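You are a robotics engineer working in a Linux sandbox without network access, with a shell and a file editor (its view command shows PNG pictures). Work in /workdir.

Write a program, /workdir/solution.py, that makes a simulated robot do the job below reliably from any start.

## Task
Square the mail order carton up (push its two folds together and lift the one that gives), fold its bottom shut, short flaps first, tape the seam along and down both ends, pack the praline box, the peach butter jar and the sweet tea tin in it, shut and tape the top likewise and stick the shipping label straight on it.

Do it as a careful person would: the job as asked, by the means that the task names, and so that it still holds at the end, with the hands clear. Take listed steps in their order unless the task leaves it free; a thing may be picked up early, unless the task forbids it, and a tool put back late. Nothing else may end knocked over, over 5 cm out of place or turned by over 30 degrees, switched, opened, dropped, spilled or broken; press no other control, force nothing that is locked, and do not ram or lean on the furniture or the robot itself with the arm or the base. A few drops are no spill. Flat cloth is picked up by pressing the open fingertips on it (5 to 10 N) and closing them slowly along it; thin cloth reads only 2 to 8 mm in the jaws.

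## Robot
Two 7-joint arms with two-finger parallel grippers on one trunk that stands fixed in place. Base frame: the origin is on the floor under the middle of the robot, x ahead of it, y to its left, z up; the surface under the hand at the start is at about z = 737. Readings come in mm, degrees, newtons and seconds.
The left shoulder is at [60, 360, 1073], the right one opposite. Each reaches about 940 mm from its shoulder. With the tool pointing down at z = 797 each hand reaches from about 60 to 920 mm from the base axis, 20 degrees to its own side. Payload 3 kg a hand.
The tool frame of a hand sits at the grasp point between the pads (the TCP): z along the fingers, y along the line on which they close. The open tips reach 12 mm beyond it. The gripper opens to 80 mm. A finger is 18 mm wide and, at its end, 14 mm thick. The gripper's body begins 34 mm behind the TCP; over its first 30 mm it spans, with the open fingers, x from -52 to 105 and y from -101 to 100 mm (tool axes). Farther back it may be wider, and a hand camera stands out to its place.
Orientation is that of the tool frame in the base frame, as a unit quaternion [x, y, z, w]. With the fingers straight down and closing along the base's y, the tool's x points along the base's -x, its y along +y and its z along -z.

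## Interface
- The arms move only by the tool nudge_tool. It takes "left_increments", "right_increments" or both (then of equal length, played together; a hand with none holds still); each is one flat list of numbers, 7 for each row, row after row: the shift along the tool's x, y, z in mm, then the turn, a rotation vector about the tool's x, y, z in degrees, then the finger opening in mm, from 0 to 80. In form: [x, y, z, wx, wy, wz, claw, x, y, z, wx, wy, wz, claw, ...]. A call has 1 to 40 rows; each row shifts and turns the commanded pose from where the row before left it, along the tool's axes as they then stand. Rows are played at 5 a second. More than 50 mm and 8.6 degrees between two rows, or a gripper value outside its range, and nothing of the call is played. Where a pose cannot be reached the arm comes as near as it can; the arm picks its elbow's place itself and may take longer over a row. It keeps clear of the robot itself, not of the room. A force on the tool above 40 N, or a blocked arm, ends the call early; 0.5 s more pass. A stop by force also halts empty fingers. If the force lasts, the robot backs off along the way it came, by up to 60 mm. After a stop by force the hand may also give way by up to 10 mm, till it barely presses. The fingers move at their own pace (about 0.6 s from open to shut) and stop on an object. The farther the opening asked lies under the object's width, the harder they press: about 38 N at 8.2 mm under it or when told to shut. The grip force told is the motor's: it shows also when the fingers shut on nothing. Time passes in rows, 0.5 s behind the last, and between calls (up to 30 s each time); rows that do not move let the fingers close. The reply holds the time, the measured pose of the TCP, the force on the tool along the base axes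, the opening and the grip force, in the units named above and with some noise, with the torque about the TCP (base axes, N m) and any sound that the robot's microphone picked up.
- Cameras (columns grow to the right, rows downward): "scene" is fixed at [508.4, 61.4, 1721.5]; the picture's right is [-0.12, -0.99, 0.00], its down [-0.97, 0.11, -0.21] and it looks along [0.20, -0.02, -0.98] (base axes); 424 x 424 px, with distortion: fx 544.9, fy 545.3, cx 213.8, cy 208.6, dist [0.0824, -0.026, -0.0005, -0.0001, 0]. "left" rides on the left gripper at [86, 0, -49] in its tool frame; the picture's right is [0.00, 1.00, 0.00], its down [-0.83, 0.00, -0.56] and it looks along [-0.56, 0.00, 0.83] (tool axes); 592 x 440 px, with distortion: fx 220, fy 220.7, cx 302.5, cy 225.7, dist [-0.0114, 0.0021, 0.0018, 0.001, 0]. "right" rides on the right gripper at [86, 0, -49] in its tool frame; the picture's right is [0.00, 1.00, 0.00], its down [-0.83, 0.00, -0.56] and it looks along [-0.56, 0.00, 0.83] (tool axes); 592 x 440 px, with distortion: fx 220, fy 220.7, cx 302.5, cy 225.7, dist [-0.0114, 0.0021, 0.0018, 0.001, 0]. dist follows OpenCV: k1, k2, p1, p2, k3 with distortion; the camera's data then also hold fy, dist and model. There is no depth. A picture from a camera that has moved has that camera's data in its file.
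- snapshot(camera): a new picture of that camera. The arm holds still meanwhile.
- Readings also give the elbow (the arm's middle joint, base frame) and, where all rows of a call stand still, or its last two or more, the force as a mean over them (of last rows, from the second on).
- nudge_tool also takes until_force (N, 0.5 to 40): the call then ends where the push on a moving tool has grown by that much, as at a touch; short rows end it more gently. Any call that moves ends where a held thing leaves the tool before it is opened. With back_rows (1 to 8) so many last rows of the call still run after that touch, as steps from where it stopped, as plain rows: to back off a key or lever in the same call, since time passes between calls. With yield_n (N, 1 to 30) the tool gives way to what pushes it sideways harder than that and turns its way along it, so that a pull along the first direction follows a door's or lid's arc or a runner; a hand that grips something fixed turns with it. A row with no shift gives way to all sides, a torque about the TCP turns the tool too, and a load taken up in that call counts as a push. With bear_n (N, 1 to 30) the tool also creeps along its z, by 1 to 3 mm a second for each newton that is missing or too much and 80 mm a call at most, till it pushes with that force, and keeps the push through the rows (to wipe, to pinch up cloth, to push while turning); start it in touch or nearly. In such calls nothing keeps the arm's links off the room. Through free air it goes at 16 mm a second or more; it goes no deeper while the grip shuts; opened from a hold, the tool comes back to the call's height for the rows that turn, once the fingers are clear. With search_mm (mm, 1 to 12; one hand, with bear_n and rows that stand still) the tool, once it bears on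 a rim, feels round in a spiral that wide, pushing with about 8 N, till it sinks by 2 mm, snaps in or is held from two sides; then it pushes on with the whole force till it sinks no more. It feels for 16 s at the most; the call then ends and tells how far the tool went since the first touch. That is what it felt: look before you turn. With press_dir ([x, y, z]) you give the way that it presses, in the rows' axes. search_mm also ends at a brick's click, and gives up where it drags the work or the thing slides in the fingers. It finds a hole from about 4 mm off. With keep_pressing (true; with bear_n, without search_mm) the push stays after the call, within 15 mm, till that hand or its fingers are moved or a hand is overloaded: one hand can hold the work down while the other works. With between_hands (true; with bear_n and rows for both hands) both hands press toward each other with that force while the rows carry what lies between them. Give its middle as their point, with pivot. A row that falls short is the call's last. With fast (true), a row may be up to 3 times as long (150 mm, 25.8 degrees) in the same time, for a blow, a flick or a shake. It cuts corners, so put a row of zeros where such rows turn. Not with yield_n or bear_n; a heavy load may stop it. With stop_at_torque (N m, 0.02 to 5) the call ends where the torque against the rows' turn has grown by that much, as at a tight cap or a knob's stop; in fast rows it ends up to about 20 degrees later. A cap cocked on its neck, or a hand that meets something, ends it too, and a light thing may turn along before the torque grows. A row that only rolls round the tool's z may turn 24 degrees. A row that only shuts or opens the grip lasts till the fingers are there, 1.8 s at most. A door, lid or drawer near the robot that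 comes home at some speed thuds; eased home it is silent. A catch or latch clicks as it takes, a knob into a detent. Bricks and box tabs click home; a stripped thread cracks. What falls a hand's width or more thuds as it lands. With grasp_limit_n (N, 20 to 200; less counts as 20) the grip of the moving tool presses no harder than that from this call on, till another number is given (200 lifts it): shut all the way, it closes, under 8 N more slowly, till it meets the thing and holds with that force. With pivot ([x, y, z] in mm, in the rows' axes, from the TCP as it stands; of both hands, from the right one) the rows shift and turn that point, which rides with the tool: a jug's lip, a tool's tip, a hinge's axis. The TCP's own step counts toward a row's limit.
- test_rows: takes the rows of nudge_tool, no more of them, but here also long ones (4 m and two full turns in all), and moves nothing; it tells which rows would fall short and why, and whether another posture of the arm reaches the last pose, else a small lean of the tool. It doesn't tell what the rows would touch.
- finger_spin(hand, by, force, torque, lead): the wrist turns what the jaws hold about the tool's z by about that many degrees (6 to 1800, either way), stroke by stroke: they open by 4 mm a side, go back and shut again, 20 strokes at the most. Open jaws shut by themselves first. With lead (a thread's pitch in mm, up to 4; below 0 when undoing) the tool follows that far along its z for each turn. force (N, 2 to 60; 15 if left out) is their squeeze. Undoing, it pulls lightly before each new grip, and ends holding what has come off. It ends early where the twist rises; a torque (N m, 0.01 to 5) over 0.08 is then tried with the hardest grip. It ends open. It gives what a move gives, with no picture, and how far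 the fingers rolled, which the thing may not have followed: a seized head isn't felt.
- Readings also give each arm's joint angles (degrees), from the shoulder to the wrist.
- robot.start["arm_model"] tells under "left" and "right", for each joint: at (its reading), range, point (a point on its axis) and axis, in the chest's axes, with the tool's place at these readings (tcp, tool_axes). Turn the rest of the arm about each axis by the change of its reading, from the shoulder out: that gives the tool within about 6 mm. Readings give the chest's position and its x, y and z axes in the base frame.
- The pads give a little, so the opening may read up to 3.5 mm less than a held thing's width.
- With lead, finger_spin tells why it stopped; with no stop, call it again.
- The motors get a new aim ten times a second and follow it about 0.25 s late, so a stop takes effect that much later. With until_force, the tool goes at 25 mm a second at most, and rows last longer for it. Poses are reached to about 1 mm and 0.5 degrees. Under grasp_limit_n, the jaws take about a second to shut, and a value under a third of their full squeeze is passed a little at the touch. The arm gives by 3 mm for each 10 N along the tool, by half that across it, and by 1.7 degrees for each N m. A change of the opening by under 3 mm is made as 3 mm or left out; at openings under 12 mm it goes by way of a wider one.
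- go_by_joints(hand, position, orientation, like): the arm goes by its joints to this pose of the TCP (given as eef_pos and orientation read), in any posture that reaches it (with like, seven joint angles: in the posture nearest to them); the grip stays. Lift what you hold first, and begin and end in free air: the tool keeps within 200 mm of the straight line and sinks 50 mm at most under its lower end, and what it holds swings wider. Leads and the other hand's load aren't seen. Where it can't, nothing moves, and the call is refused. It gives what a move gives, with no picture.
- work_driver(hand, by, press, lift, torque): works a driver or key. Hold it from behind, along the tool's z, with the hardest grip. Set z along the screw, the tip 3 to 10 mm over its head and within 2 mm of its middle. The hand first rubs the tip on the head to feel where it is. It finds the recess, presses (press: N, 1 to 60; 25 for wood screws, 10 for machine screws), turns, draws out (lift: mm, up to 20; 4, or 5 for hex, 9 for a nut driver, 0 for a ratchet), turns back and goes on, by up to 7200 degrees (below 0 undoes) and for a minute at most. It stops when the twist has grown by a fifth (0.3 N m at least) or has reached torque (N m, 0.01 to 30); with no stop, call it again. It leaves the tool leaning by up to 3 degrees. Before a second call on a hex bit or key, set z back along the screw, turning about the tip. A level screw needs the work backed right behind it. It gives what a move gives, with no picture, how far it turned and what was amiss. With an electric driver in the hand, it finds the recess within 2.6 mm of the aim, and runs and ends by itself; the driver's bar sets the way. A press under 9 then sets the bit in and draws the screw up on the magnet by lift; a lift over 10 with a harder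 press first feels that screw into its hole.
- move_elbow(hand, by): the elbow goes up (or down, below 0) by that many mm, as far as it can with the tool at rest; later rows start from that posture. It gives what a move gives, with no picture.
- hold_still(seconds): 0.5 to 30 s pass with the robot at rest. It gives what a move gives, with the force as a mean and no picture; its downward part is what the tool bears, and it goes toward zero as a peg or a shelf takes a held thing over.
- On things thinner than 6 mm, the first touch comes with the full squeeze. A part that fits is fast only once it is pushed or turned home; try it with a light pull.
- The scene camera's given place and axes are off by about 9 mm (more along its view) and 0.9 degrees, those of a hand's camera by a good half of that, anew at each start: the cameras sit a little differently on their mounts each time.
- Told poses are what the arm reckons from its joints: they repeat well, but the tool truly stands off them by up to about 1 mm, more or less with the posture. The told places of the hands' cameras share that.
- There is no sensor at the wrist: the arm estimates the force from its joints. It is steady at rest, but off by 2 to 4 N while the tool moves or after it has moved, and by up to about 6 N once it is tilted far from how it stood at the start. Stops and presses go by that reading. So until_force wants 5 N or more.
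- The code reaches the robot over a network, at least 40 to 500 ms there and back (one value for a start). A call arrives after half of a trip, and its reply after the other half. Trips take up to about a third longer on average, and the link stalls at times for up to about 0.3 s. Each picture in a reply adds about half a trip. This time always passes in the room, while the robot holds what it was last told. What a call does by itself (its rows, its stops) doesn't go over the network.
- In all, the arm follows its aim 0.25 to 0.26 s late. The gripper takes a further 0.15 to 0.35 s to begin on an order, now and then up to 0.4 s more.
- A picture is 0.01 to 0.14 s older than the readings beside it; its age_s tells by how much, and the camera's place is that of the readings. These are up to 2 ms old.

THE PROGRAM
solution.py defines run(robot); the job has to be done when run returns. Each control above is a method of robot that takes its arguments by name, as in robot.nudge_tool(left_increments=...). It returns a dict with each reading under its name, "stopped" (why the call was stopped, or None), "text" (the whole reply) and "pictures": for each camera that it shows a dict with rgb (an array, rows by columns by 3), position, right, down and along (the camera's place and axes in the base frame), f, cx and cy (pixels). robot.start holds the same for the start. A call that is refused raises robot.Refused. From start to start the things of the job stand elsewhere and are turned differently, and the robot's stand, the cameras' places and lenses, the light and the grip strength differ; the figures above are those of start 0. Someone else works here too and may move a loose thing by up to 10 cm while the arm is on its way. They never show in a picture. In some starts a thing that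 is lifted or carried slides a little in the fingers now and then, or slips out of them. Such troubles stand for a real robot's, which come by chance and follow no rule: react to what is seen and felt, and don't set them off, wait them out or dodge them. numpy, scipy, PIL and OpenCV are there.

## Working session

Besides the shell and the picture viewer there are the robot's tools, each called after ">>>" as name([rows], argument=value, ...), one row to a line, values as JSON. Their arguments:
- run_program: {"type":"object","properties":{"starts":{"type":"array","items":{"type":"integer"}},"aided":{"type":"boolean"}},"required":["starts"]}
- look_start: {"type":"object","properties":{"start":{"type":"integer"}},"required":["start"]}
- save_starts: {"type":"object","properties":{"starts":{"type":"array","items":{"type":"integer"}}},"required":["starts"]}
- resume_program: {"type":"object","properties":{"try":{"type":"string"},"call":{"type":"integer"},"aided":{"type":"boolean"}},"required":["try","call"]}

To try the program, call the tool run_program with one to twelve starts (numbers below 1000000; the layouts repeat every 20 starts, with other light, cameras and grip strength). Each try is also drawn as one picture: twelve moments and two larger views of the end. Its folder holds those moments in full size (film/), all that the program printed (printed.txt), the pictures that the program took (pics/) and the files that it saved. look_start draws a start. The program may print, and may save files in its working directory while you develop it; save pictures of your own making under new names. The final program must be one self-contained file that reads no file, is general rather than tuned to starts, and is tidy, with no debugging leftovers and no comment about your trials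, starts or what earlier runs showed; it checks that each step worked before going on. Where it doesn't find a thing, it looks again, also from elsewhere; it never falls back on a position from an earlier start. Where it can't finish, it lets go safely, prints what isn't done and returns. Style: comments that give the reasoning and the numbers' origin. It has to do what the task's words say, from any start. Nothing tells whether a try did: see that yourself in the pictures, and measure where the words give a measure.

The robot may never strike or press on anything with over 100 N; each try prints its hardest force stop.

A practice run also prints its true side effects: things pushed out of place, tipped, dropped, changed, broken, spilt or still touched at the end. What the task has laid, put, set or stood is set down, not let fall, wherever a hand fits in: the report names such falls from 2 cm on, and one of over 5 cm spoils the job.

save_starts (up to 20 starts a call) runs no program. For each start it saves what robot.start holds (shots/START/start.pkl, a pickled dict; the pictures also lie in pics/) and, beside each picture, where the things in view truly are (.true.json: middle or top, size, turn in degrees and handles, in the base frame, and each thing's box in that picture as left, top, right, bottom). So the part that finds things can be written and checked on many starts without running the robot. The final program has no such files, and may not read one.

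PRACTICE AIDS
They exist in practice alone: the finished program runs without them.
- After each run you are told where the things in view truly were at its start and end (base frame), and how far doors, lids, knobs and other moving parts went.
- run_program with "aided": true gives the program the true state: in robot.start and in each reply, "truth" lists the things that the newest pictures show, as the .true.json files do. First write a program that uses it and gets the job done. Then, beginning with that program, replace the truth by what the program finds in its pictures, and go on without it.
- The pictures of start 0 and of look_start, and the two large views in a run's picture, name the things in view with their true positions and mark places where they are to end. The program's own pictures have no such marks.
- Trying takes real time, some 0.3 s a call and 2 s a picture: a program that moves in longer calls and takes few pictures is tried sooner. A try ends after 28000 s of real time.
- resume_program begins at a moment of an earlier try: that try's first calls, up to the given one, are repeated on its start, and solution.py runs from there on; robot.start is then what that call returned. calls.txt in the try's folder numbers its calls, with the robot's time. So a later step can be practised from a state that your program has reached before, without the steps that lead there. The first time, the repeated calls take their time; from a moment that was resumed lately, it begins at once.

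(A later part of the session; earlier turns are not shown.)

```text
truly, at the start (base frame, mm): mail order carton middle [726.0, 58.0, 747.0], turned -94.0 degrees; praline box middle [707.0, 234.0, 765.0], turned 137.0 degrees; mail order carton inside top [681.0, 61.0, 819.0], turned -94.0 degrees; peach butter jar middle [619.0, -255.0, 778.0], turned -84.0 degrees; sweet tea tin middle [667.0, 349.0, 779.0], turned -101.0 degrees; shipping label middle [850.0, 255.0, 820.0], turned -94.0 degrees; mail order carton right bottom flap middle [632.0, -106.0, 749.0], turned to -0.0 degrees (shut 90.0, open 0.0); mail order carton back bottom flap middle [630.0, -76.0, 756.0], turned to 0.0 degrees (shut 90.0, open 0.0); mail order carton back wall middle [716.0, -82.0, 756.0], turned to 178.0 degrees (shut 90.0, open 0.0); mail order carton left bottom flap middle [646.0, 94.0, 753.0], turned to 0.0 degrees (shut 90.0, open 0.0); mail order carton front bottom flap middle [640.0, 64.0, 747.0], turned to 0.0 degrees (shut 90.0, open 0.0); red tape gun middle [753.0, -331.0, 774.0], turned 6.0 degrees; mail order carton back top flap middle [802.0, -88.0, 756.0], turned to 0.0 degrees (shut 90.0, open 0.0); mail order carton left wall middle [728.0, 88.0, 753.0], turned to 2.0 degrees (shut 90.0, open 0.0)
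truly, at the end (base frame, mm): mail order carton middle [671.0, -50.0, 798.0], turned 176.0 degrees; shipping label middle [668.0, -13.0, 851.0], turned -94.0 degrees; mail order carton front top flap middle [673.0, -15.0, 848.0], turned to 90.3 degrees (shut 90.0, open 0.0); mail order carton back top flap middle [677.0, 58.0, 848.0], turned to 90.3 degrees (shut 90.0, open 0.0); mail order carton right top flap middle [609.0, 26.0, 844.0], turned to 89.9 degrees (shut 90.0, open 0.0); mail order carton back wall middle [680.0, 93.0, 798.0], turned to 90.2 degrees (shut 90.0, open 0.0); mail order carton left top flap middle [741.0, 17.0, 844.0], turned to 89.9 degrees (shut 90.0, open 0.0); mail order carton right wall middle [574.0, 28.0, 798.0], turned to 89.8 degrees (shut 90.0, open 0.0); mail order carton left wall middle [777.0, 15.0, 798.0], turned to 89.8 degrees (shut 90.0, open 0.0); red tape gun middle [754.0, -330.0, 774.0], turned 6.0 degrees; label feeder middle [880.0, 253.0, 783.0], turned -94.0 degrees
truly, parts that move: mail order carton right bottom flap turns from 90 (shut) to 0 (open) degrees: -0 at the start, -0 to 100.3 on the way, 89.7 at the end; mail order carton back bottom flap turns from 90 (shut) to 0 (open) degrees: 0 at the start, -2.4 to 90.3 on the way, 90 at the end; mail order carton back wall turns from 90 (shut) to 0 (open) degrees: 178 at the start, 45.5 to 178 on the way, 90.2 at the end; mail order carton left bottom flap turns from 90 (shut) to 0 (open) degrees: 0 at the start, 0 to 101.6 on the way, 89.7 at the end; mail order carton front bottom flap turns from 90 (shut) to 0 (open) degrees: 0 at the start, -1.5 to 90.3 on the way, 90 at the end; mail order carton back top flap turns from 90 (shut) to 0 (open) degrees: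 0 at the start, -116.4 to 90.4 on the way, 90.3 at the end; mail order carton left wall turns from 90 (shut) to 0 (open) degrees: 2 at the start, 2 to 134.5 on the way, 89.8 at the end; mail order carton left top flap turns from 90 (shut) to 0 (open) degrees: 0 at the start, -9.2 to 101.7 on the way, 89.9 at the end

start 134: the program ran to its end; ended at 1290 s after 558 calls; force stops 0; side effects: none; picture: runs/066_start134/film.png
truly, at the start (base frame, mm): mail order carton middle [703.0, -62.0, 732.0], turned -75.0 degrees; praline box middle [714.0, 126.0, 750.0], turned -34.0 degrees; mail order carton inside top [660.0, -73.0, 804.0], turned -75.0 degrees; peach butter jar middle [614.0, -316.0, 764.0], turned -82.0 degrees; sweet tea tin middle [607.0, 182.0, 764.0], turned 131.0 degrees; shipping label middle [858.0, 197.0, 806.0], turned -122.0 degrees; mail order carton back bottom flap middle [656.0, -219.0, 741.0], turned to 0.0 degrees (shut 90.0, open 0.0); mail order carton right bottom flap middle [668.0, -247.0, 735.0], turned to -0.0 degrees (shut 90.0, open 0.0); mail order carton front bottom flap middle [620.0, -84.0, 732.0], turned to 0.0 degrees (shut 90.0, open 0.0); mail order carton left bottom flap middle [616.0, -54.0, 739.0], turned to 0.0 degrees (shut 90.0, open 0.0); mail order carton back wall middle [739.0, -197.0, 741.0], turned to 178.0 degrees (shut 90.0, open 0.0); mail order carton left wall middle [696.0, -33.0, 739.0], turned to 2.0 degrees (shut 90.0, open 0.0); label feeder middle [884.0, 181.0, 768.0], turned -122.0 degrees; red tape gun middle [703.0, -464.0, 759.0], turned 0.0 degrees; mail order carton left top flap middle [775.0, -11.0, 739.0], turned to 0.0 degrees (shut 90.0, open 0.0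); mail order carton back top flap middle [823.0, -175.0, 741.0], turned to 0.0 degrees (shut 90.0, open 0.0)
truly, at the end (base frame, mm): mail order carton middle [634.0, -104.0, 783.0], turned 172.0 degrees; shipping label middle [640.0, -65.0, 836.0], turned -98.0 degrees; mail order carton front top flap middle [639.0, -69.0, 833.0], turned to 90.2 degrees (shut 90.0, open 0.0); mail order carton back top flap middle [649.0, 3.0, 833.0], turned to 90.3 degrees (shut 90.0, open 0.0); mail order carton right top flap middle [579.0, -23.0, 830.0], turned to 89.9 degrees (shut 90.0, open 0.0); mail order carton left top flap middle [710.0, -43.0, 830.0], turned to 89.9 degrees (shut 90.0, open 0.0); mail order carton back wall middle [655.0, 38.0, 783.0], turned to 90.4 degrees (shut 90.0, open 0.0); mail order carton right wall middle [544.0, -18.0, 783.0], turned to 89.6 degrees (shut 90.0, open 0.0); mail order carton left wall middle [745.0, -48.0, 783.0], turned to 89.6 degrees (shut 90.0, open 0.0); mail order carton back bottom flap middle [649.0, 3.0, 732.0], turned to 90.0 degrees (shut 90.0, open 0.0); label feeder middle [884.0, 181.0, 768.0], turned -122.0 degrees; red tape gun middle [703.0, -465.0, 759.0], turned 0.0 degrees
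truly, parts that move: mail order carton back bottom flap turns from 90 (shut) to 0 (open) degrees: 0 at the start, -1.7 to 90.3 on the way, 90 at the end; mail order carton right bottom flap turns from 90 (shut) to 0 (open) degrees: -0 at the start, -0 to 98.1 on the way, 89.7 at the end; mail order carton front bottom flap turns from 90 (shut) to 0 (open) degrees: 0 at the start, -2.4 to 90.3 on the way, 90 at the end; mail order carton left bottom flap turns from 90 (shut) to 0 (open) degrees: 0 at the start, 0 to 99.4 on the way, 89.7 at the end; mail order carton back wall turns from 90 (shut) to 0 (open) degrees: 178 at the start, 45.1 to 178 on the way, 90.4 at the end; mail order carton left wall turns from 90 (shut) to 0 (open) degrees: 2 at the start, 2 to 134.9 on the way, 89.6 at the end; mail order carton left top flap turns from 90 (shut) to 0 (open) degrees: 0 at the start, -9.5 to 98.7 on the way, 89.9 at the end; mail order carton back top flap turns from 90 (shut) to 0 (open) degrees: 0 at the start, -114.5 to 90.4 on the way, 90.3 at the end

start 135: the program ran to its end; ended at 975 s after 502 calls; force stops 0; side effects: none; picture: runs/066_start135/film.png
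truly, at the start (base frame, mm): mail order carton middle [741.0, 34.0, 741.0], turned -94.0 degrees; praline box middle [756.0, 222.0, 759.0], turned 118.0 degrees; mail order carton inside top [697.0, 37.0, 813.0], turned -94.0 degrees; peach butter jar middle [735.0, -243.0, 773.0], turned -81.0 degrees; sweet tea tin middle [748.0, 338.0, 773.0], turned -155.0 degrees; shipping label middle [847.0, 235.0, 815.0], turned -89.0 degrees; mail order carton back bottom flap middle [646.0, -100.0, 750.0], turned to 0.0 degrees (shut 90.0, open 0.0); mail order carton right bottom flap middle [648.0, -130.0, 744.0], turned to -0.0 degrees (shut 90.0, open 0.0); mail order carton back wall middle [732.0, -105.0, 750.0], turned to 178.0 degrees (shut 90.0, open 0.0); mail order carton front bottom flap middle [655.0, 40.0, 741.0], turned to 0.0 degrees (shut 90.0, open 0.0); mail order carton left bottom flap middle [661.0, 69.0, 748.0], turned to 0.0 degrees (shut 90.0, open 0.0); mail order carton left wall middle [743.0, 64.0, 748.0], turned to 2.0 degrees (shut 90.0, open 0.0); mail order carton back top flap middle [818.0, -111.0, 750.0], turned to 0.0 degrees (shut 90.0, open 0.0); mail order carton front top flap middle [827.0, 29.0, 741.0], turned to 0.0 degrees (shut 90.0, open 0.0); mail order carton left top flap middle [825.0, 59.0, 748.0], turned to 0.0 degrees (shut 90.0, open 0.0)
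truly, at the end (base frame, mm): mail order carton middle [698.0, -81.0, 792.0], turned 170.0 degrees; shipping label middle [704.0, -40.0, 845.0], turned -99.0 degrees; mail order carton front top flap middle [704.0, -46.0, 842.0], turned to 90.3 degrees (shut 90.0, open 0.0); mail order carton back top flap middle [716.0, 26.0, 842.0], turned to 90.3 degrees (shut 90.0, open 0.0); mail order carton right top flap middle [644.0, 1.0, 839.0], turned to 89.9 degrees (shut 90.0, open 0.0); mail order carton left top flap middle [775.0, -21.0, 839.0], turned to 89.9 degrees (shut 90.0, open 0.0); mail order carton back wall middle [722.0, 61.0, 792.0], turned to 90.3 degrees (shut 90.0, open 0.0); mail order carton right wall middle [609.0, 7.0, 792.0], turned to 89.7 degrees (shut 90.0, open 0.0); mail order carton left wall middle [810.0, -27.0, 792.0], turned to 89.7 degrees (shut 90.0, open 0.0); label feeder middle [878.0, 235.0, 777.0], turned -89.0 degrees; red tape gun middle [910.0, -360.0, 768.0], turned 9.0 degrees
truly, parts that move: mail order carton back bottom flap turns from 90 (shut) to 0 (open) degrees: 0 at the start, -1.7 to 90.3 on the way, 90 at the end; mail order carton right bottom flap turns from 90 (shut) to 0 (open) degrees: -0 at the start, -0 to 99.7 on the way, 89.7 at the end; mail order carton back wall turns from 90 (shut) to 0 (open) degrees: 178 at the start, 46.2 to 178 on the way, 90.3 at the end; mail order carton front bottom flap turns from 90 (shut) to 0 (open) degrees: 0 at the start, -1.5 to 90.2 on the way, 90 at the end; mail order carton left bottom flap turns from 90 (shut) to 0 (open) degrees: 0 at the start, 0 to 101.2 on the way, 89.7 at the end; mail order carton left wall turns from 90 (shut) to 0 (open) degrees: 2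 at the start, 2 to 133.8 on the way, 89.7 at the end; mail order carton back top flap turns from 90 (shut) to 0 (open) degrees: 0 at the start, -114 to 90.4 on the way, 90.3 at the end; mail order carton front top flap turns from 90 (shut) to 0 (open) degrees: 0 at the start, -117.3 to 90.3 on the way, 90.3 at the end

start 136: the program ran to its end; ended at 1269 s after 600 calls; force stops 1, the hardest at 41 N; side effects: none; picture: runs/066_start136/film.png
truly, at the start (base frame, mm): mail order carton middle [703.0, -125.0, 736.0], turned -77.0 degrees; praline box middle [720.0, 155.0, 754.0], turned -20.0 degrees; mail order carton inside top [659.0, -135.0, 807.0], turned -77.0 degrees; peach butter jar middle [678.0, -417.0, 767.0], turned -68.0 degrees; sweet tea tin middle [720.0, 44.0, 767.0], turned -114.0 degrees; shipping label middle [912.0, 72.0, 809.0], turned -64.0 degrees; mail order carton back bottom flap middle [649.0, -281.0, 745.0], turned to 0.0 degrees (shut 90.0, open 0.0); mail order carton front bottom flap middle [619.0, -144.0, 736.0], turned to 0.0 degrees (shut 90.0, open 0.0); mail order carton back wall middle [733.0, -262.0, 745.0], turned to 178.0 degrees (shut 90.0, open 0.0); mail order carton left bottom flap middle [616.0, -114.0, 742.0], turned to 0.0 degrees (shut 90.0, open 0.0); mail order carton left wall middle [696.0, -96.0, 742.0], turned to 2.0 degrees (shut 90.0, open 0.0); mail order carton back top flap middle [818.0, -243.0, 745.0], turned to 0.0 degrees (shut 90.0, open 0.0); red tape gun middle [734.0, -556.0, 763.0], turned -5.0 degrees; mail order carton front top flap middle [787.0, -107.0, 736.0], turned to 0.0 degrees (shut 90.0, open 0.0); mail order carton left top flap middle [777.0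, -78.0, 742.0], turned to 0.0 degrees (shut 90.0, open 0.0)
truly, at the end (base frame, mm): mail order carton middle [683.0, -239.0, 786.0], turned 175.0 degrees; shipping label middle [687.0, -199.0, 839.0], turned -95.0 degrees; mail order carton front top flap middle [686.0, -203.0, 837.0], turned to 90.2 degrees (shut 90.0, open 0.0); mail order carton back top flap middle [693.0, -131.0, 837.0], turned to 90.2 degrees (shut 90.0, open 0.0); mail order carton right top flap middle [624.0, -161.0, 833.0], turned to 89.9 degrees (shut 90.0, open 0.0); mail order carton back wall middle [696.0, -96.0, 786.0], turned to 90.1 degrees (shut 90.0, open 0.0); mail order carton left top flap middle [756.0, -173.0, 833.0], turned to 89.9 degrees (shut 90.0, open 0.0); mail order carton right wall middle [588.0, -158.0, 786.0], turned to 89.9 degrees (shut 90.0, open 0.0); mail order carton left wall middle [791.0, -176.0, 786.0], turned to 89.9 degrees (shut 90.0, open 0.0); mail order carton back bottom flap middle [693.0, -131.0, 736.0], turned to 90.0 degrees (shut 90.0, open 0.0); red tape gun middle [733.0, -558.0, 763.0], turned -7.0 degrees; label feeder middle [940.0, 85.0, 771.0], turned -64.0 degrees
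truly, parts that move: mail order carton back bottom flap turns from 90 (shut) to 0 (open) degrees: 0 at the start, -1.5 to 90.3 on the way, 90 at the end; mail order carton front bottom flap turns from 90 (shut) to 0 (open) degrees: 0 at the start, -1.1 to 90.3 on the way, 90 at the end; mail order carton back wall turns from 90 (shut) to 0 (open) degrees: 178 at the start, 45 to 178 on the way, 90.1 at the end; mail order carton left bottom flap turns from 90 (shut) to 0 (open) degrees: 0 at the start, 0 to 100.7 on the way, 89.7 at the end; mail order carton left wall turns from 90 (shut) to 0 (open) degrees: 2 at the start, 2 to 135 on the way, 89.9 at the end; mail order carton back top flap turns from 90 (shut) to 0 (open) degrees: 0 at the start, -114.7 to 90.4 on the way, 90.2 at the end; mail order carton front top flap turns from 90 (shut) to 0 (open) degrees: 0 at the start, -116.1 to 90.3 on the way, 90.2 at the end; mail order carton left top flap turns from 90 (shut) to 0 (open) degrees: 0 at the start, -9.7 to 99.9 on the way, 89.9 at the end
Trying to open the carton: stopped in row 28 (right hand): the force on the tool passed its limit at 41 N (the readings are from after the stop); the commanded pose is now the measured one.

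start 137: the program ran to its end; ended at 1213 s after 619 calls; force stops 0; side effects: none; picture: runs/066_start137/film.png
truly, at the start (base frame, mm): mail order carton middle [698.0, -83.0, 739.0], turned -91.0 degrees; praline box middle [693.0, 197.0, 757.0], turned -124.0 degrees; mail order carton inside top [654.0, -82.0, 811.0], turned -91.0 degrees; peach butter jar middle [627.0, -370.0, 770.0], turned -78.0 degrees; sweet tea tin middle [593.0, 98.0, 771.0], turned -79.0 degrees; shipping label middle [837.0, 99.0, 812.0], turned -94.0 degrees; mail order carton back bottom flap middle [611.0, -222.0, 748.0], turned to 0.0 degrees (shut 90.0, open 0.0); mail order carton back wall middle [697.0, -223.0, 748.0], turned to 178.0 degrees (shut 90.0, open 0.0); mail order carton front bottom flap middle [612.0, -82.0, 739.0], turned to 0.0 degrees (shut 90.0, open 0.0); mail order carton left bottom flap middle [616.0, -52.0, 745.0], turned to 0.0 degrees (shut 90.0, open 0.0); mail order carton back top flap middle [783.0, -224.0, 748.0], turned to 0.0 degrees (shut 90.0, open 0.0); mail order carton left wall middle [699.0, -53.0, 745.0], turned to 2.0 degrees (shut 90.0, open 0.0); mail order carton front top flap middle [785.0, -84.0, 739.0], turned to 0.0 degrees (shut 90.0, open 0.0); mail order carton left top flap middle [781.0, -54.0, 745.0], turned to 0.0 degrees (shut 90.0, open 0.0); carton leaflet middle [927.0, -214.0, 870.0], turned -89.0 degrees; red tape gun middle [718.0, -502.0, 766.0], turned -5.0 degrees
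truly, at the end (base frame, mm): mail order carton middle [619.0, -119.0, 790.0], turned 173.0 degrees; shipping label middle [620.0, -80.0, 842.0], turned -96.0 degrees; mail order carton front top flap middle [624.0, -84.0, 840.0], turned to 90.3 degrees (shut 90.0, open 0.0); mail order carton back top flap middle [632.0, -12.0, 840.0], turned to 90.3 degrees (shut 90.0, open 0.0); mail order carton right top flap middle [563.0, -39.0, 837.0], turned to 89.9 degrees (shut 90.0, open 0.0); mail order carton back wall middle [637.0, 24.0, 790.0], turned to 90.2 degrees (shut 90.0, open 0.0); mail order carton left top flap middle [694.0, -56.0, 837.0], turned to 89.9 degrees (shut 90.0, open 0.0); mail order carton right wall middle [527.0, -35.0, 790.0], turned to 89.8 degrees (shut 90.0, open 0.0); mail order carton left wall middle [729.0, -60.0, 790.0], turned to 89.8 degrees (shut 90.0, open 0.0); label feeder middle [868.0, 97.0, 775.0], turned -94.0 degrees; carton leaflet middle [927.0, -214.0, 870.0], turned -89.0 degrees; red tape gun middle [718.0, -501.0, 766.0], turned -5.0 degrees
truly, parts that move: mail order carton back bottom flap turns from 90 (shut) to 0 (open) degrees: 0 at the start, -1.7 to 90.3 on the way, 90 at the end; mail order carton back wall turns from 90 (shut) to 0 (open) degrees: 178 at the start, 45 to 178 on the way, 90.2 at the end; mail order carton front bottom flap turns from 90 (shut) to 0 (open) degrees: 0 at the start, -0.8 to 90.3 on the way, 90 at the end; mail order carton left bottom flap turns from 90 (shut) to 0 (open) degrees: 0 at the start, 0 to 101.8 on the way, 89.7 at the end; mail order carton back top flap turns from 90 (shut) to 0 (open) degrees: 0 at the start, -114.5 to 90.5 on the way, 90.3 at the end;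 mail order carton left wall turns from 90 (shut) to 0 (open) degrees: 2 at the start, 2 to 135 on the way, 89.8 at the end; mail order carton front top flap turns from 90 (shut) to 0 (open) degrees: 0 at the start, -115.4 to 90.3 on the way, 90.3 at the end; mail order carton left top flap turns from 90 (shut) to 0 (open) degrees: 0 at the start, -7.5 to 100.6 on the way, 89.9 at the end
Trying to tape the bottom: no tape shows on the seam's far half and the seam's near half.

start 138: the program ran to its end; ended at 1081 s after 520 calls; force stops 0; side effects: none; picture: runs/066_start138/film.png
truly, at the start (base frame, mm): mail order carton middle [724.0, -72.0, 746.0], turned -82.0 degrees; praline box middle [696.0, 199.0, 765.0], turned 112.0 degrees; mail order carton inside top [680.0, -78.0, 818.0], turned -82.0 degrees; peach butter jar middle [605.0, -316.0, 778.0], turned -113.0 degrees; sweet tea tin middle [866.0, 63.0, 778.0], turned 40.0 degrees; shipping label middle [833.0, 190.0, 820.0], turned -104.0 degrees; mail order carton back bottom flap middle [659.0, -223.0, 755.0], turned to 0.0 degrees (shut 90.0, open 0.0); mail order carton right bottom flap middle [667.0, -252.0, 749.0], turned to -0.0 degrees (shut 90.0, open 0.0); mail order carton front bottom flap middle [638.0, -84.0, 746.0], turned to 0.0 degrees (shut 90.0, open 0.0); mail order carton left bottom flap middle [638.0, -54.0, 753.0], turned to 0.0 degrees (shut 90.0, open 0.0); mail order carton back wall middle [744.0, -210.0, 755.0], turned to 178.0 degrees (shut 90.0, open 0.0); red tape gun middle [710.0, -413.0, 774.0], turned -6.0 degrees; label feeder middle [863.0, 183.0, 782.0], turned -104.0 degrees; mail order carton left wall middle [719.0, -42.0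, 753.0], turned to 2.0 degrees (shut 90.0, open 0.0); mail order carton back top flap middle [830.0, -197.0, 755.0], turned to 0.0 degrees (shut 90.0, open 0.0); mail order carton left top flap middle [801.0, -30.0, 753.0], turned to 0.0 degrees (shut 90.0, open 0.0)
truly, at the end (base frame, mm): mail order carton middle [633.0, -102.0, 797.0], turned 177.0 degrees; shipping label middle [632.0, -64.0, 850.0], turned -93.0 degrees; mail order carton front top flap middle [635.0, -66.0, 848.0], turned to 90.3 degrees (shut 90.0, open 0.0); mail order carton back top flap middle [638.0, 6.0, 848.0], turned to 90.3 degrees (shut 90.0, open 0.0); mail order carton right top flap middle [570.0, -27.0, 844.0], turned to 89.9 degrees (shut 90.0, open 0.0); mail order carton back wall middle [640.0, 42.0, 797.0], turned to 90.1 degrees (shut 90.0, open 0.0); mail order carton left top flap middle [702.0, -34.0, 844.0], turned to 89.9 degrees (shut 90.0, open 0.0); mail order carton right wall middle [535.0, -25.0, 797.0], turned to 89.9 degrees (shut 90.0, open 0.0); mail order carton left wall middle [738.0, -35.0, 797.0], turned to 89.9 degrees (shut 90.0, open 0.0); label feeder middle [863.0, 183.0, 782.0], turned -104.0 degrees; red tape gun middle [710.0, -412.0, 774.0], turned -6.0 degrees
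truly, parts that move: mail order carton back bottom flap turns from 90 (shut) to 0 (open) degrees: 0 at the start, -1.9 to 90.3 on the way, 90 at the end; mail order carton right bottom flap turns from 90 (shut) to 0 (open) degrees: -0 at the start, -0 to 99.9 on the way, 89.7 at the end; mail order carton front bottom flap turns from 90 (shut) to 0 (open) degrees: 0 at the start, -0.7 to 90.3 on the way, 90 at the end; mail order carton left bottom flap turns from 90 (shut) to 0 (open) degrees: 0 at the start, 0 to 100.2 on the way, 89.7 at the end; mail order carton back wall turns from 90 (shut) to 0 (open) degrees: 178 at the start, 45 to 178 on the way, 90.1 at the end; mail order carton left wall turns from 90 (shut) to 0 (open) degrees: 2 at the start, 2 to 135 on the way, 89.9 at the end; mail order carton back top flap turns from 90 (shut) to 0 (open) degrees: 0 at the start, -116.2 to 90.4 on the way, 90.3 at the end; mail order carton left top flap turns from 90 (shut) to 0 (open) degrees: 0 at the start, -7.7 to 99.1 on the way, 89.9 at the end

start 139: the program ran to its end; ended at 1103 s after 564 calls; force stops 0; side effects: none; picture: runs/066_start139/film.png
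truly, at the start (base frame, mm): mail order carton middle [694.0, -4.0, 748.0], turned -70.0 degrees; praline box middle [634.0, 291.0, 766.0], turned -114.0 degrees; mail order carton inside top [652.0, -19.0, 820.0], turned -70.0 degrees; peach butter jar middle [717.0, -314.0, 779.0], turned -81.0 degrees; sweet tea tin middle [651.0, 164.0, 780.0], turned 82.0 degrees; shipping label middle [827.0, 167.0, 821.0], turned -93.0 degrees; mail order carton back bottom flap middle [659.0, -165.0, 757.0], turned to 0.0 degrees (shut 90.0, open 0.0); mail order carton back wall middle [741.0, -136.0, 757.0], turned to 178.0 degrees (shut 90.0, open 0.0); mail order carton front bottom flap middle [612.0, -33.0, 748.0], turned to 0.0 degrees (shut 90.0, open 0.0); mail order carton back top flap middle [822.0, -106.0, 757.0], turned to 0.0 degrees (shut 90.0, open 0.0); mail order carton left bottom flap middle [606.0, -3.0, 754.0], turned to 0.0 degrees (shut 90.0, open 0.0); label feeder middle [858.0, 165.0, 784.0], turned -93.0 degrees; red tape gun middle [801.0, -441.0, 775.0], turned -1.0 degrees; mail order carton left wall middle [683.0, 25.0, 754.0], turned to 2.0 degrees (shut 90.0, open 0.0); mail order carton left top flap middle [761.0, 52.0, 754.0], turned to 0.0 degrees (shut 90.0, open 0.0); mail order carton front top flap middle [775.0, 25.0, 748.0], turned to 0.0 degrees (shut 90.0, open 0.0)
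truly, at the end (base frame, mm): mail order carton middle [646.0, -92.0, 799.0], turned 179.0 degrees; shipping label middle [643.0, -53.0, 851.0], turned -91.0 degrees; mail order carton front top flap middle [647.0, -57.0, 849.0], turned to 90.2 degrees (shut 90.0, open 0.0); mail order carton back top flap middle [648.0, 16.0, 849.0], turned to 90.3 degrees (shut 90.0, open 0.0); mail order carton right top flap middle [581.0, -19.0, 846.0], turned to 89.9 degrees (shut 90.0, open 0.0); mail order carton back wall middle [648.0, 51.0, 799.0], turned to 90.2 degrees (shut 90.0, open 0.0); mail order carton left top flap middle [713.0, -22.0, 846.0], turned to 89.9 degrees (shut 90.0, open 0.0); mail order carton right wall middle [545.0, -18.0, 799.0], turned to 89.8 degrees (shut 90.0, open 0.0); mail order carton left wall middle [749.0, -22.0, 799.0], turned to 89.8 degrees (shut 90.0, open 0.0); mail order carton back bottom flap middle [648.0, 16.0, 748.0], turned to 90.0 degrees (shut 90.0, open 0.0); label feeder middle [858.0, 165.0, 784.0], turned -93.0 degrees; red tape gun middle [802.0, -439.0, 775.0], turned -1.0 degrees
truly, parts that move: mail order carton back bottom flap turns from 90 (shut) to 0 (open) degrees: 0 at the start, -1.5 to 90.3 on the way, 90 at the end; mail order carton back wall turns from 90 (shut) to 0 (open) degrees: 178 at the start, 45 to 178 on the way, 90.2 at the end; mail order carton front bottom flap turns from 90 (shut) to 0 (open) degrees: 0 at the start, -1.5 to 90.3 on the way, 90 at the end; mail order carton back top flap turns from 90 (shut) to 0 (open) degrees: 0 at the start, -115.6 to 90.5 on the way, 90.3 at the end; mail order carton left bottom flap turns from 90 (shut) to 0 (open) degrees: 0 at the start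, 0 to 101.1 on the way, 89.7 at the end; mail order carton left wall turns from 90 (shut) to 0 (open) degrees: 2 at the start, 2 to 135 on the way, 89.8 at the end; mail order carton left top flap turns from 90 (shut) to 0 (open) degrees: 0 at the start, -9.2 to 101.5 on the way, 89.9 at the end; mail order carton front top flap turns from 90 (shut) to 0 (open) degrees: 0 at the start, -116 to 90.3 on the way, 90.2 at the end

start 140: the program ran to its end; ended at 1133 s after 531 calls; force stops 0; side effects: none; picture: runs/066_start140/film.png
truly, at the start (base frame, mm): mail order carton middle [734.0, 2.0, 742.0], turned -108.0 degrees; praline box middle [664.0, 274.0, 760.0], turned -36.0 degrees; mail order carton inside top [691.0, 16.0, 813.0], turned -108.0 degrees; peach butter jar middle [596.0, -358.0, 773.0], turned -73.0 degrees; sweet tea tin middle [669.0, 162.0, 773.0], turned 84.0 degrees; shipping label middle [783.0, 249.0, 815.0], turned -105.0 degrees; mail order carton back bottom flap middle [609.0, -105.0, 751.0], turned to 0.0 degrees (shut 90.0, open 0.0); mail order carton back wall middle [691.0, -131.0, 751.0], turned to 178.0 degrees (shut 90.0, open 0.0); label feeder middle [813.0, 241.0, 777.0], turned -105.0 degrees; mail order carton front bottom flap middle [651.0, 28.0, 742.0], turned to 0.0 degrees (shut 90.0, open 0.0); mail order carton left bottom flap middle [664.0, 56.0, 748.0], turned to 0.0 degrees (shut 90.0, open 0.0); mail order carton back top flap middle [774.0, -157.0, 751.0], turned to 0.0 degrees (shut 90.0, open 0.0); mail order carton left wall middle [743.0, 31.0, 748.0], turned to 2.0 degrees (shut 90.0, open 0.0)
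truly, at the end (base frame, mm): mail order carton middle [659.0, -80.0, 792.0], turned 175.0 degrees; shipping label middle [663.0, -42.0, 845.0], turned -94.0 degrees; mail order carton front top flap middle [662.0, -45.0, 843.0], turned to 90.2 degrees (shut 90.0, open 0.0); mail order carton back top flap middle [668.0, 27.0, 843.0], turned to 90.2 degrees (shut 90.0, open 0.0); mail order carton right top flap middle [599.0, -3.0, 839.0], turned to 89.9 degrees (shut 90.0, open 0.0); mail order carton back wall middle [671.0, 63.0, 792.0], turned to 90.2 degrees (shut 90.0, open 0.0); mail order carton left top flap middle [731.0, -14.0, 839.0], turned to 89.9 degrees (shut 90.0, open 0.0); mail order carton right wall middle [563.0, 0.0, 792.0], turned to 89.8 degrees (shut 90.0, open 0.0); mail order carton left wall middle [767.0, -17.0, 792.0], turned to 89.8 degrees (shut 90.0, open 0.0); label feeder middle [813.0, 241.0, 777.0], turned -105.0 degrees; red tape gun middle [758.0, -390.0, 769.0], turned 30.0 degrees; carton leaflet middle [1004.0, -31.0, 873.0], turned -91.0 degrees
truly, parts that move: mail order carton back bottom flap turns from 90 (shut) to 0 (open) degrees: 0 at the start, -3.8 to 90.3 on the way, 90 at the end; mail order carton back wall turns from 90 (shut) to 0 (open) degrees: 178 at the start, 45 to 178 on the way, 90.2 at the end; mail order carton front bottom flap turns from 90 (shut) to 0 (open) degrees: 0 at the start, 0 to 90.3 on the way, 90 at the end; mail order carton left bottom flap turns from 90 (shut) to 0 (open) degrees: 0 at the start, 0 to 99.5 on the way, 89.7 at the end; mail order carton back top flap turns from 90 (shut) to 0 (open) degrees: 0 at the start, -113.7 to 90.4 on the way, 90.2 at the end; mail order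 carton left wall turns from 90 (shut) to 0 (open) degrees: 2 at the start, 2 to 135 on the way, 89.8 at the end; mail order carton right bottom flap turns from 90 (shut) to 0 (open) degrees: -0 at the start, -0 to 98.9 on the way, 89.7 at the end; mail order carton right wall turns from 90 (shut) to 0 (open) degrees: 2 at the start, 2 to 135 on the way, 89.8 at the end

start 141: the program ran to its end; ended at 1060 s after 527 calls; force stops 0; side effects: none; picture: runs/066_start141/film.png
truly, at the start (base frame, mm): mail order carton middle [709.0, -55.0, 737.0], turned -94.0 degrees; praline box middle [729.0, 164.0, 755.0], turned -61.0 degrees; mail order carton inside top [665.0, -52.0, 809.0], turned -94.0 degrees; peach butter jar middle [605.0, -369.0, 769.0], turned -84.0 degrees; sweet tea tin middle [617.0, 191.0, 769.0], turned -99.0 degrees; shipping label middle [832.0, 143.0, 811.0], turned -94.0 degrees; mail order carton back bottom flap middle [615.0, -189.0, 746.0], turned to 0.0 degrees (shut 90.0, open 0.0); mail order carton back wall middle [701.0, -195.0, 746.0], turned to 178.0 degrees (shut 90.0, open 0.0); mail order carton back top flap middle [787.0, -200.0, 746.0], turned to 0.0 degrees (shut 90.0, open 0.0); mail order carton front bottom flap middle [623.0, -50.0, 737.0], turned to 0.0 degrees (shut 90.0, open 0.0); red tape gun middle [739.0, -444.0, 764.0], turned 6.0 degrees; mail order carton left bottom flap middle [629.0, -20.0, 744.0], turned to 0.0 degrees (shut 90.0, open 0.0); mail order carton left wall middle [711.0, -25.0, 744.0], turned to 2.0 degrees (shut 90.0, open 0.0); label feeder middle [863.0, 141.0, 773.0], turned -94.0 degrees; mail order carton front top flap middle [796.0, -61.0, 737.0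], turned to 0.0 degrees (shut 90.0, open 0.0); mail order carton left top flap middle [794.0, -30.0, 744.0], turned to 0.0 degrees (shut 90.0, open 0.0)
truly, at the end (base frame, mm): mail order carton middle [666.0, -113.0, 788.0], turned 177.0 degrees; shipping label middle [664.0, -74.0, 841.0], turned -94.0 degrees; mail order carton right top flap middle [604.0, -37.0, 835.0], turned to 89.9 degrees (shut 90.0, open 0.0); mail order carton front top flap middle [668.0, -77.0, 838.0], turned to 90.2 degrees (shut 90.0, open 0.0); mail order carton back top flap middle [672.0, -5.0, 838.0], turned to 90.3 degrees (shut 90.0, open 0.0); mail order carton right wall middle [569.0, -35.0, 788.0], turned to 89.6 degrees (shut 90.0, open 0.0); mail order carton back wall middle [674.0, 30.0, 788.0], turned to 90.4 degrees (shut 90.0, open 0.0); mail order carton left top flap middle [736.0, -45.0, 835.0], turned to 89.9 degrees (shut 90.0, open 0.0); mail order carton left wall middle [772.0, -47.0, 788.0], turned to 89.6 degrees (shut 90.0, open 0.0); label feeder middle [863.0, 141.0, 773.0], turned -94.0 degrees; red tape gun middle [739.0, -443.0, 764.0], turned 6.0 degrees
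truly, parts that move: mail order carton back bottom flap turns from 90 (shut) to 0 (open) degrees: 0 at the start, -1.5 to 90.3 on the way, 90 at the end; mail order carton back wall turns from 90 (shut) to 0 (open) degrees: 178 at the start, 45 to 178 on the way, 90.4 at the end; mail order carton back top flap turns from 90 (shut) to 0 (open) degrees: 0 at the start, -114.6 to 90.5 on the way, 90.3 at the end; mail order carton front bottom flap turns from 90 (shut) to 0 (open) degrees: 0 at the start, -1.1 to 90.3 on the way, 90 at the end; mail order carton left bottom flap turns from 90 (shut) to 0 (open) degrees: 0 at the start, 0 to 100.9 on the way, 89.7 at the end; mail order carton left wall turns from 90 (shut) to 0 (open) degrees: 2 at the start, 2 to 135 on the way, 89.6 at the end; mail order carton front top flap turns from 90 (shut) to 0 (open) degrees: 0 at the start, -115.9 to 90.3 on the way, 90.2 at the end; mail order carton left top flap turns from 90 (shut) to 0 (open) degrees: 0 at the start, -10.2 to 101.2 on the way, 89.9 at the end
```

```bash
cd /workdir && export OMP_NUM_THREADS=1 && grep -h "^TAPE" runs/066_*/log.txt | cut -c1-150; grep -n "push_free" runs/066_*/log.txt | cut -c1-160 | head; grep -n "TROUBLE" runs/066_*/log.txt | cut -c1-200; cat tools/tapes.py | cut -c1-200
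```

```text
runs/066_start136/log.txt:69:== TROUBLE Trouble('stopped in row 28 (right hand): the force on the tool passed its limit at 41 N (the readings are from after the ['open_carton:1328', 'move:294']
runs/066_start137/log.txt:230:== TROUBLE Trouble("no tape shows on the seam's far half and the seam's near half") ['tape:1593', 'check_tape:1632']
"""tapes.py RUN... : crops of the check_tape views"""
import sys; sys.path.insert(0,'/workdir/tools')
from dv import *
ims=[]
for d in sorted(sum((glob.glob(f'/workdir/runs/{a}*') for a in sys.argv[1:]),[]),key=lambda d:int(d.split('start')[1])):
    R=Run(d.split('/')[-1]); W={n:w for n,w,*_ in R.hist}
    idx=sum((eval(l[l.index('['):l.index(']')+1])[::2] for l in open(d+'/log.txt') if ' TAPE' in l),[])
    for k,i in enumerate(idx):
        box=unpk([f for f in R.fits if f['kind']=='Carton' and f['views'][-1]<i][-1]['got']); v=R.view(i); s=1-2*(k%2); e=HALF_LENGTH+SKIN
        a,y=np.meshgrid(np.arange(-110,85,1.),np.arange(-80,80,1.),indexing='ij')
        P=np.stack([s*(e+np.minimum(a,0)),s*y,box.top-np.maximum(a,0)],-1)@box.R.T+box.origin
        im=v.sample(v.rgb,P).copy(); im[[110,150],:12]=255; cv2.putText(im,d.split('start')[1]+' '+'FN'[k%2]+str(k//2),(2,14),0,.5,(0,0,255),1); ims.append(im)
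save(ims,8 if len(ims)<33 else 12)
```

```bash
cd /workdir && export OMP_NUM_THREADS=1 && for d in runs/066_*; do echo -n "${d#*start} "; grep -h " TAPE" $d/log.txt | sed 's/.*\]//; s/np.float[0-9]*//g' | tr -d "a-z' :(){}\"" | tr '\n' ' '; echo; done | cut -c1-150; python tools/tapes.py 066
```

```text
127   
131   
132   
133   
134   
135   
136   
137    
138   
139   
140   
141   
```

View /workdir/tmp/a.png

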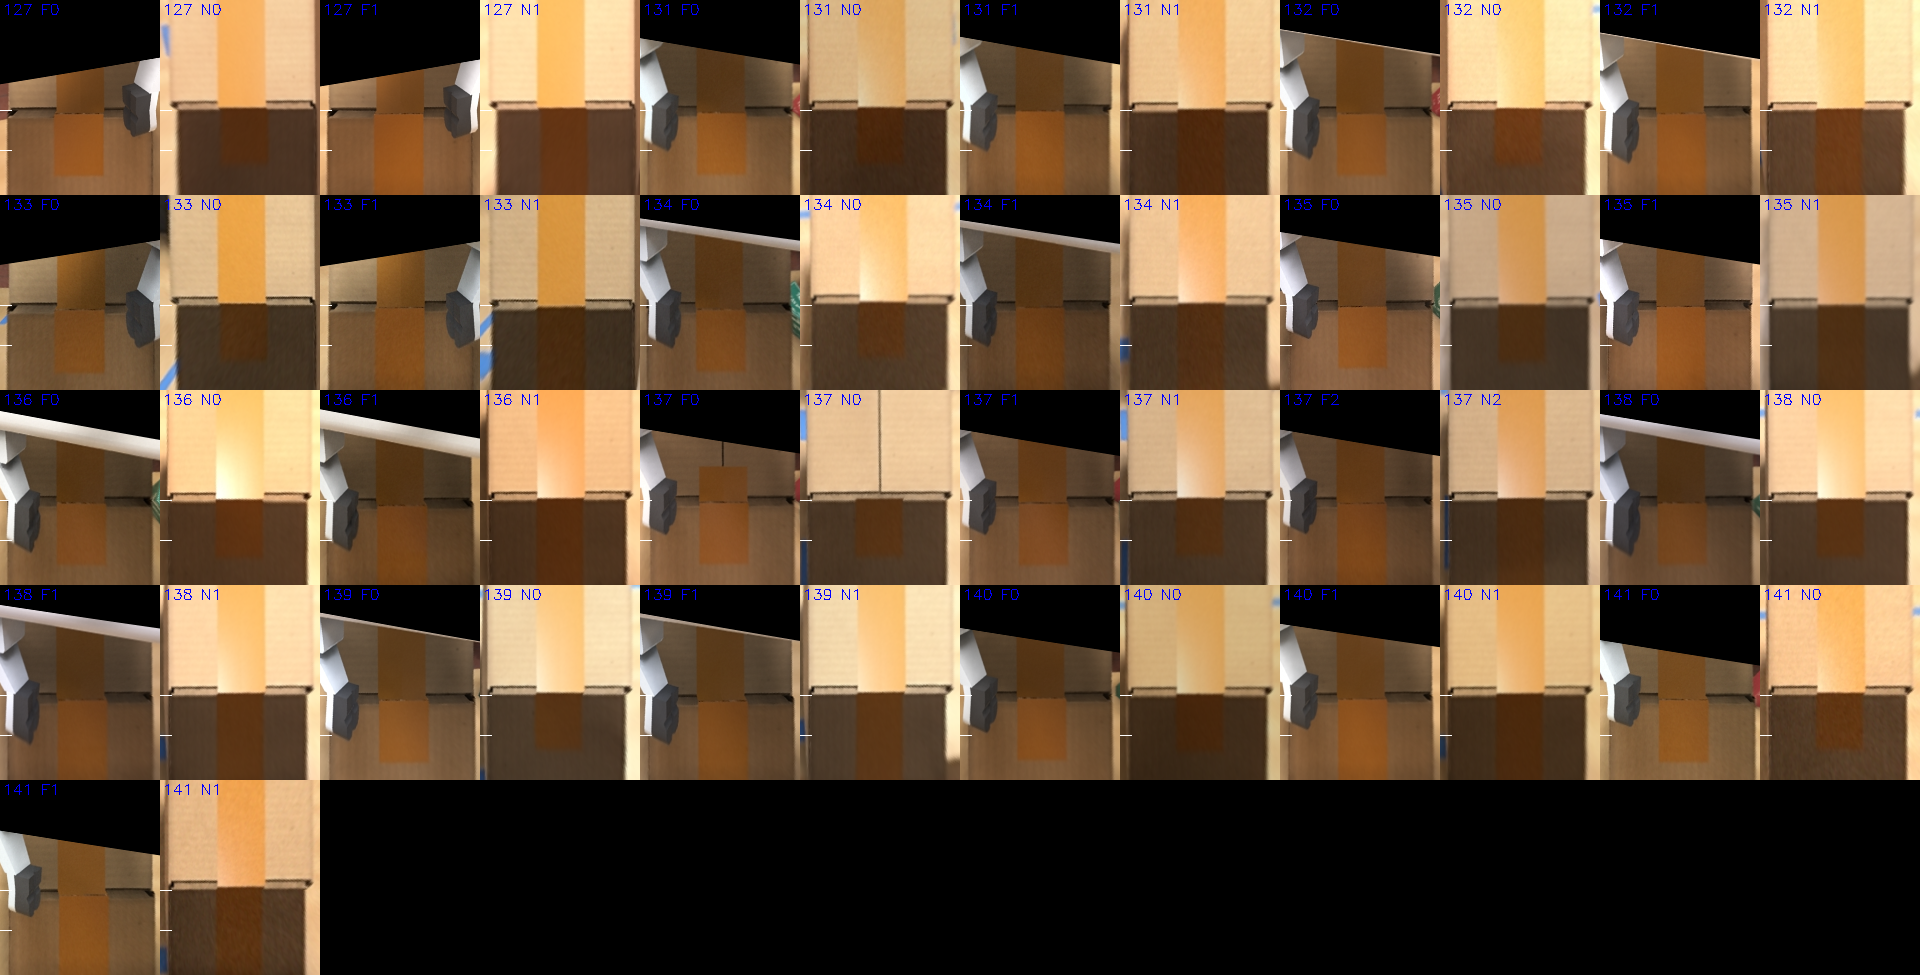

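```bash
cd /workdir && grep "lay_tape" runs/066_start137/log.txt | awk -F'[: ]' '$3>=1652 && $3<=1669' | cut -c1-150 | head -24; echo; sed -n 58,69p runs/066_start136/log.txt | cut -c1-170; grep -h "open_carton:132[78]" runs/066_*/log.txt | cut -c1-120
```

```text
#196 lay_tape:1652 nu t399 l[0,-1,10]F[0,-2,18]w50 r[1,-2,4]F[-2,4,-2]w23 w90 b[90 90 90 90] t[0 ? -0 3] in[631,-53,903] y-7 {'heard': 'rip, rip, rip'
#197 lay_tape:1653 nu t403 l[0,-1,10]F[-1,-1,19]w50 r[0,-1,3]F[-6,4,-3]w22 w90 b[90 90 90 90] t[0 ? -0 3] in[631,-53,903] y-7 
#198 lay_tape:1654 nu t404 l[0,-1,10]F[-1,-2,19]w50 r[1,-1,3]F[-6,4,-2]w22 w90 b[90 90 90 90] t[0 ? -0 3] in[631,-53,903] y-7 
#199 lay_tape:1654 nu t405 l[0,-1,10]F[-1,-2,19]w50 r[1,-1,3]F[-6,4,-2]w22 w90 b[90 90 90 90] t[0 ? -0 3] in[631,-53,903] y-7 
#200 lay_tape:1655 nu t407 l[0,-1,10]F[0,-2,19]w50 r[0,-1,3]F[-4,4,-2]w22 w90 b[90 90 90 90] t[0 ? -0 3] in[631,-53,903] y-7 
#201 lay_tape:1663 nu t413 l[1,0,0]F[1,-1,1]w80 r[1,-1,3]F[-5,2,-1]w22 w90 b[90 90 90 90] t[0 ? -0 2] in[632,-52,903] y-7 
#202 lay_tape:1666 nu t415 l[1,0,5]F[-2,0,8]w80 r[1,-1,3]F[-5,2,-1]w22 w90 b[90 90 90 90] t[0 ? -0 1] in[631,-52,903] y-7 
#203 lay_tape:1666 nu t416 l[1,0,9]F[-4,-1,18]w80 r[0,-1,3]F[-5,2,-1]w22 w90 b[90 90 90 90] t[0 ? -0 1] in[631,-52,903] y-7 
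#204 lay_tape:1667 nu t424 l[1,0,9]F[-4,-1,18]w80 r[-1,-1,3]F[-4,4,-2]w22 w90 b[90 90 90 90] t[0 ? -0 1] in[632,-52,903] y-7 {'heard': 'rip, snap'}
#205 lay_tape:1668 nu t431 l[1,0,9]F[-4,0,18]w80 r[-1,-1,3]F[-6,4,-1]w22 w90 b[90 90 90 90] t[0 ? -0 1] in[632,-52,903] y-7 
#206 lay_tape:1669 nu t432 l[1,0,9]F[-4,0,17]w80 r[0,-1,3]F[-7,3,-1]w22 w90 b[90 90 90 90] t[0 ? -0 1] in[632,-52,903] y-7 
#207 lay_tape:1669 nu t433 l[1,0,9]F[-4,0,18]w80 r[-1,-1,4]F[-7,3,-2]w22 w90 b[90 90 90 90] t[0 ? -0 1] in[632,-52,903] y-7 
#208 lay_tape:1669 nu t434 l[1,0,9]F[-4,-1,18]w80 r[0,-1,4]F[-7,3,-3]w22 w90 b[90 90 90 90] t[0 ? -0 1] in[632,-52,903] y-7 
#209 lay_tape:1669 nu t435 l[1,0,9]F[-4,0,18]w80 r[-1,-1,4]F[-7,4,-3]w22 w90 b[90 90 90 90] t[0 ? -0 1] in[632,-52,903] y-7 
#210 lay_tape:1669 nu t436 l[1,0,9]F[-4,0,18]w80 r[-1,-1,4]F[-7,4,-4]w22 w90 b[90 90 90 90] t[0 ? -0 1] in[632,-52,903] y-7 
#211 lay_tape:1669 nu t436 l[1,0,9]F[-3,-1,17]w80 r[-2,-1,3]F[-11,4,-3]w22 w90 b[90 90 90 90] t[0 ? -0 2] in[632,-52,903] y-7 
#212 lay_tape:1669 nu t437 l[2,0,9]F[0,-1,17]w80 r[-3,-1,3]F[-13,5,-3]w22 w90 b[90 90 90 90] t[0 ? -0 2] in[633,-52,903] y-7 {'heard': 'rip'}
#304 lay_tape:1652 nu t593 l[0,-1,10]F[1,-1,16]w52 r[0,-1,0]F[-1,3,-3]w23 w90 b[90 90 90 90] t[0 ? 1 1] in[633,-53,903] y-7 {'heard': 'rip, rip'}
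#305 lay_tape:1653 nu t598 l[0,-1,10]F[0,-1,16]w52 r[-1,0,0]F[-6,4,-2]w22 w90 b[90 90 90 90] t[0 ? 1 1] in[633,-53,903] y-7 
#306 lay_tape:1654 nu t599 l[0,-1,10]F[0,-1,16]w52 r[0,0,2]F[-4,3,7]w22 w90 b[90 90 90 90] t[0 ? 1 1] in[633,-53,903] y-7 {'heard': 'rip'}
#307 lay_tape:1654 nu t600 l[0,-1,10]F[1,-1,16]w52 r[0,0,3]F[-4,3,8]w22 w90 b[90 90 90 90] t[0 ? 1 1] in[633,-53,903] y-7 
#308 lay_tape:1655 nu t601 l[0,-1,10]F[1,-1,15]w52 r[0,-1,3]F[-3,3,7]w22 w90 b[90 90 90 90] t[0 ? 1 1] in[633,-53,903] y-7 {'heard': 'rip'}
#309 lay_tape:1663 nu t607 l[0,0,1]F[2,-2,1]w80 r[0,0,3]F[-4,4,9]w22 w90 b[90 90 90 90] t[0 ? 1 1] in[633,-52,903] y-7 
#310 lay_tape:1666 nu t609 l[0,0,5]F[0,-1,10]w80 r[0,0,3]F[-4,4,8]w22 w90 b[90 90 90 90] t[0 ? 1 1] in[633,-52,903] y-7 

#62 open_carton:1312 ho t106 l[0,1,0]F[-2,0,1]w26 r[0,0,0]F[-1,1,0]w25 w2 b[0 -0 0 0] t[0 ? ? 0] in[659,-135,807] y-77 
  FIT shape [16, 17] [722.6, -192.7, 734.3] 14.0 s0.41  2.0s
#65 open_carton:1317 nu t111 l[1,-1,0]F[-1,1,1]w26 r[0,1,1]F[0,0,0]w25 w2 b[0 -0 0 0] t[0 -0 0 ?] in[659,-135,807] y-77 
#66 open_carton:1318 ho t112 l[0,-1,0]F[-2,1,1]w26 r[0,1,1]F[0,0,0]w25 w2 b[0 -0 0 0] t[0 -0 0 ?] in[659,-135,807] y-77 
#67 open_carton:1319 nu t114 l[0,0,0]F[0,0,0]w26 r[0,-1,-1]F[-1,0,0]w25 w2 b[0 -0 0 0] t[0 -0 0 ?] in[659,-135,807] y-77 
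#68 open_carton:1322 nu t116 l[1,5,0]F[-7,11,4]w26 r[0,-8,-1]F[2,-10,0]w26 w2 b[0 -0 0 0] t[0 -0 0 ?] in[660,-137,808] y-78 
#69 open_carton:1323 nu t121 l[2,5,1]F[1,7,2]w26 r[-1,-7,0]F[1,-10,4]w25 w2 b[0 -0 0 0] t[0 -0 0 ?] in[636,-74,808] y-96 
#70 open_carton:1324 nu t122 l[0,-1,1]F[0,0,0]w26 r[-1,-1,-2]F[1,0,1]w25 w2 b[0 -0 0 0] t[0 -0 0 ?] in[636,-74,807] y-96 
#71 open_carton:1325 nu t125 l[0,0,-1]F[-3,2,1]w26 r[-1,-1,-2]F[2,0,-1]w25 w2 b[0 -0 0 0] t[0 -0 0 ?] in[636,-74,807] y-96 
#72 open_carton:1326 nu t127 l[3,11,0]F[-2,23,3]w26 r[-1,-12,-3]F[-3,-22,-2]w25 w2 b[0 -0 0 0] t[0 -0 0 ?] in[637,-73,808] y-96 
#73 open_carton:1328 nu t133 l[5,16,0]F[0,6,1]w26 r[-1,-30,-7]F[-1,-2,1]w25 w2 b[0 0 0 0] t[0 0 0 ?] in[643,-36,834] y-96 {'stopped': 'stopped in row 28 (right hand): the
== TROUBLE Trouble('stopped in row 28 (right hand): the force on the tool passed its limit at 41 N (the readings are from after the ['open_carton:1328', 'move:294']
#54 open_carton:1328 nu t100 l[0,4,0]F[0,9,-2]w24 r[1,-2,3]F[1,-8,7]w24 w54 b[0 -0 0 0] t[0 -0 ? 0] in[575,40,815] y-93 
#93 open_carton:1328 nu t141 l[1,4,-1]F[1,9,-3]w24 r[1,-2,3]F[0,-9,8]w24 w54 b[0 -0 0 0] t[0 -0 ? 0] in[600,-11,815] y-9
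#94 open_carton:1328 nu t151 l[0,3,-2]F[-2,3,-2]w24 r[1,-4,2]F[0,-6,5]w23 w54 b[0 -0 0 0] t[0 -0 ? 0] in[603,-49,820] y-
#73 open_carton:1328 nu t131 l[1,4,-1]F[1,9,-2]w26 r[2,-3,3]F[-2,-8,6]w24 w54 b[0 -0 0 0] t[0 -0 ? 0] in[609,30,819] y-9
#93 open_carton:1328 nu t188 l[0,3,-1]F[0,6,0]w24 r[0,-2,2]F[-2,-8,6]w23 w54 b[0 0 0 0] t[0 -0 ? 0] in[589,-46,804] y-95
#73 open_carton:1328 nu t118 l[1,4,0]F[1,7,-1]w24 r[1,-3,3]F[-1,-8,6]w24 w54 b[0 -0 0 0] t[0 -0 ? 0] in[649,-17,813] y-9
#73 open_carton:1328 nu t133 l[5,16,0]F[0,6,1]w26 r[-1,-30,-7]F[-1,-2,1]w25 w2 b[0 0 0 0] t[0 0 0 ?] in[643,-36,834] y-9
== TROUBLE Trouble('stopped in row 28 (right hand): the force on the tool passed its limit at 41 N (the readings are fro
#165 open_carton:1328 nu t312 l[1,4,-1]F[-1,8,2]w24 r[1,-3,3]F[-1,-8,6]w24 w54 b[0 0 0 0] t[0 0 ? 0] in[639,-76,807] y-9
#73 open_carton:1328 nu t125 l[1,4,-1]F[1,7,-1]w24 r[0,-4,3]F[-1,-6,6]w23 w54 b[0 -0 0 0] t[0 -0 0 0] in[567,-60,811] y-
#93 open_carton:1328 nu t169 l[0,3,-1]F[0,9,1]w23 r[1,-3,3]F[-3,-7,7]w23 w54 b[0 0 0 0] t[0 -0 ? 0] in[572,-32,818] y-95
#73 open_carton:1328 nu t126 l[0,4,-1]F[-1,6,-4]w24 r[1,-3,3]F[1,-9,7]w24 w54 b[0 0 0 0] t[0 -0 ? 0] in[600,-34,820] y-8
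#93 open_carton:1328 nu t165 l[0,4,-1]F[0,8,0]w25 r[1,-3,3]F[-1,-8,6]w23 w54 b[0 -0 0 0] t[0 -0 ? 0] in[604,-18,814] y-9
#93 open_carton:1328 nu t147 l[1,4,0]F[2,9,0]w24 r[1,-4,2]F[0,-10,7]w24 w53 b[0 -0 0 0] t[0 -0 ? 0] in[595,-50,809] y-93
```

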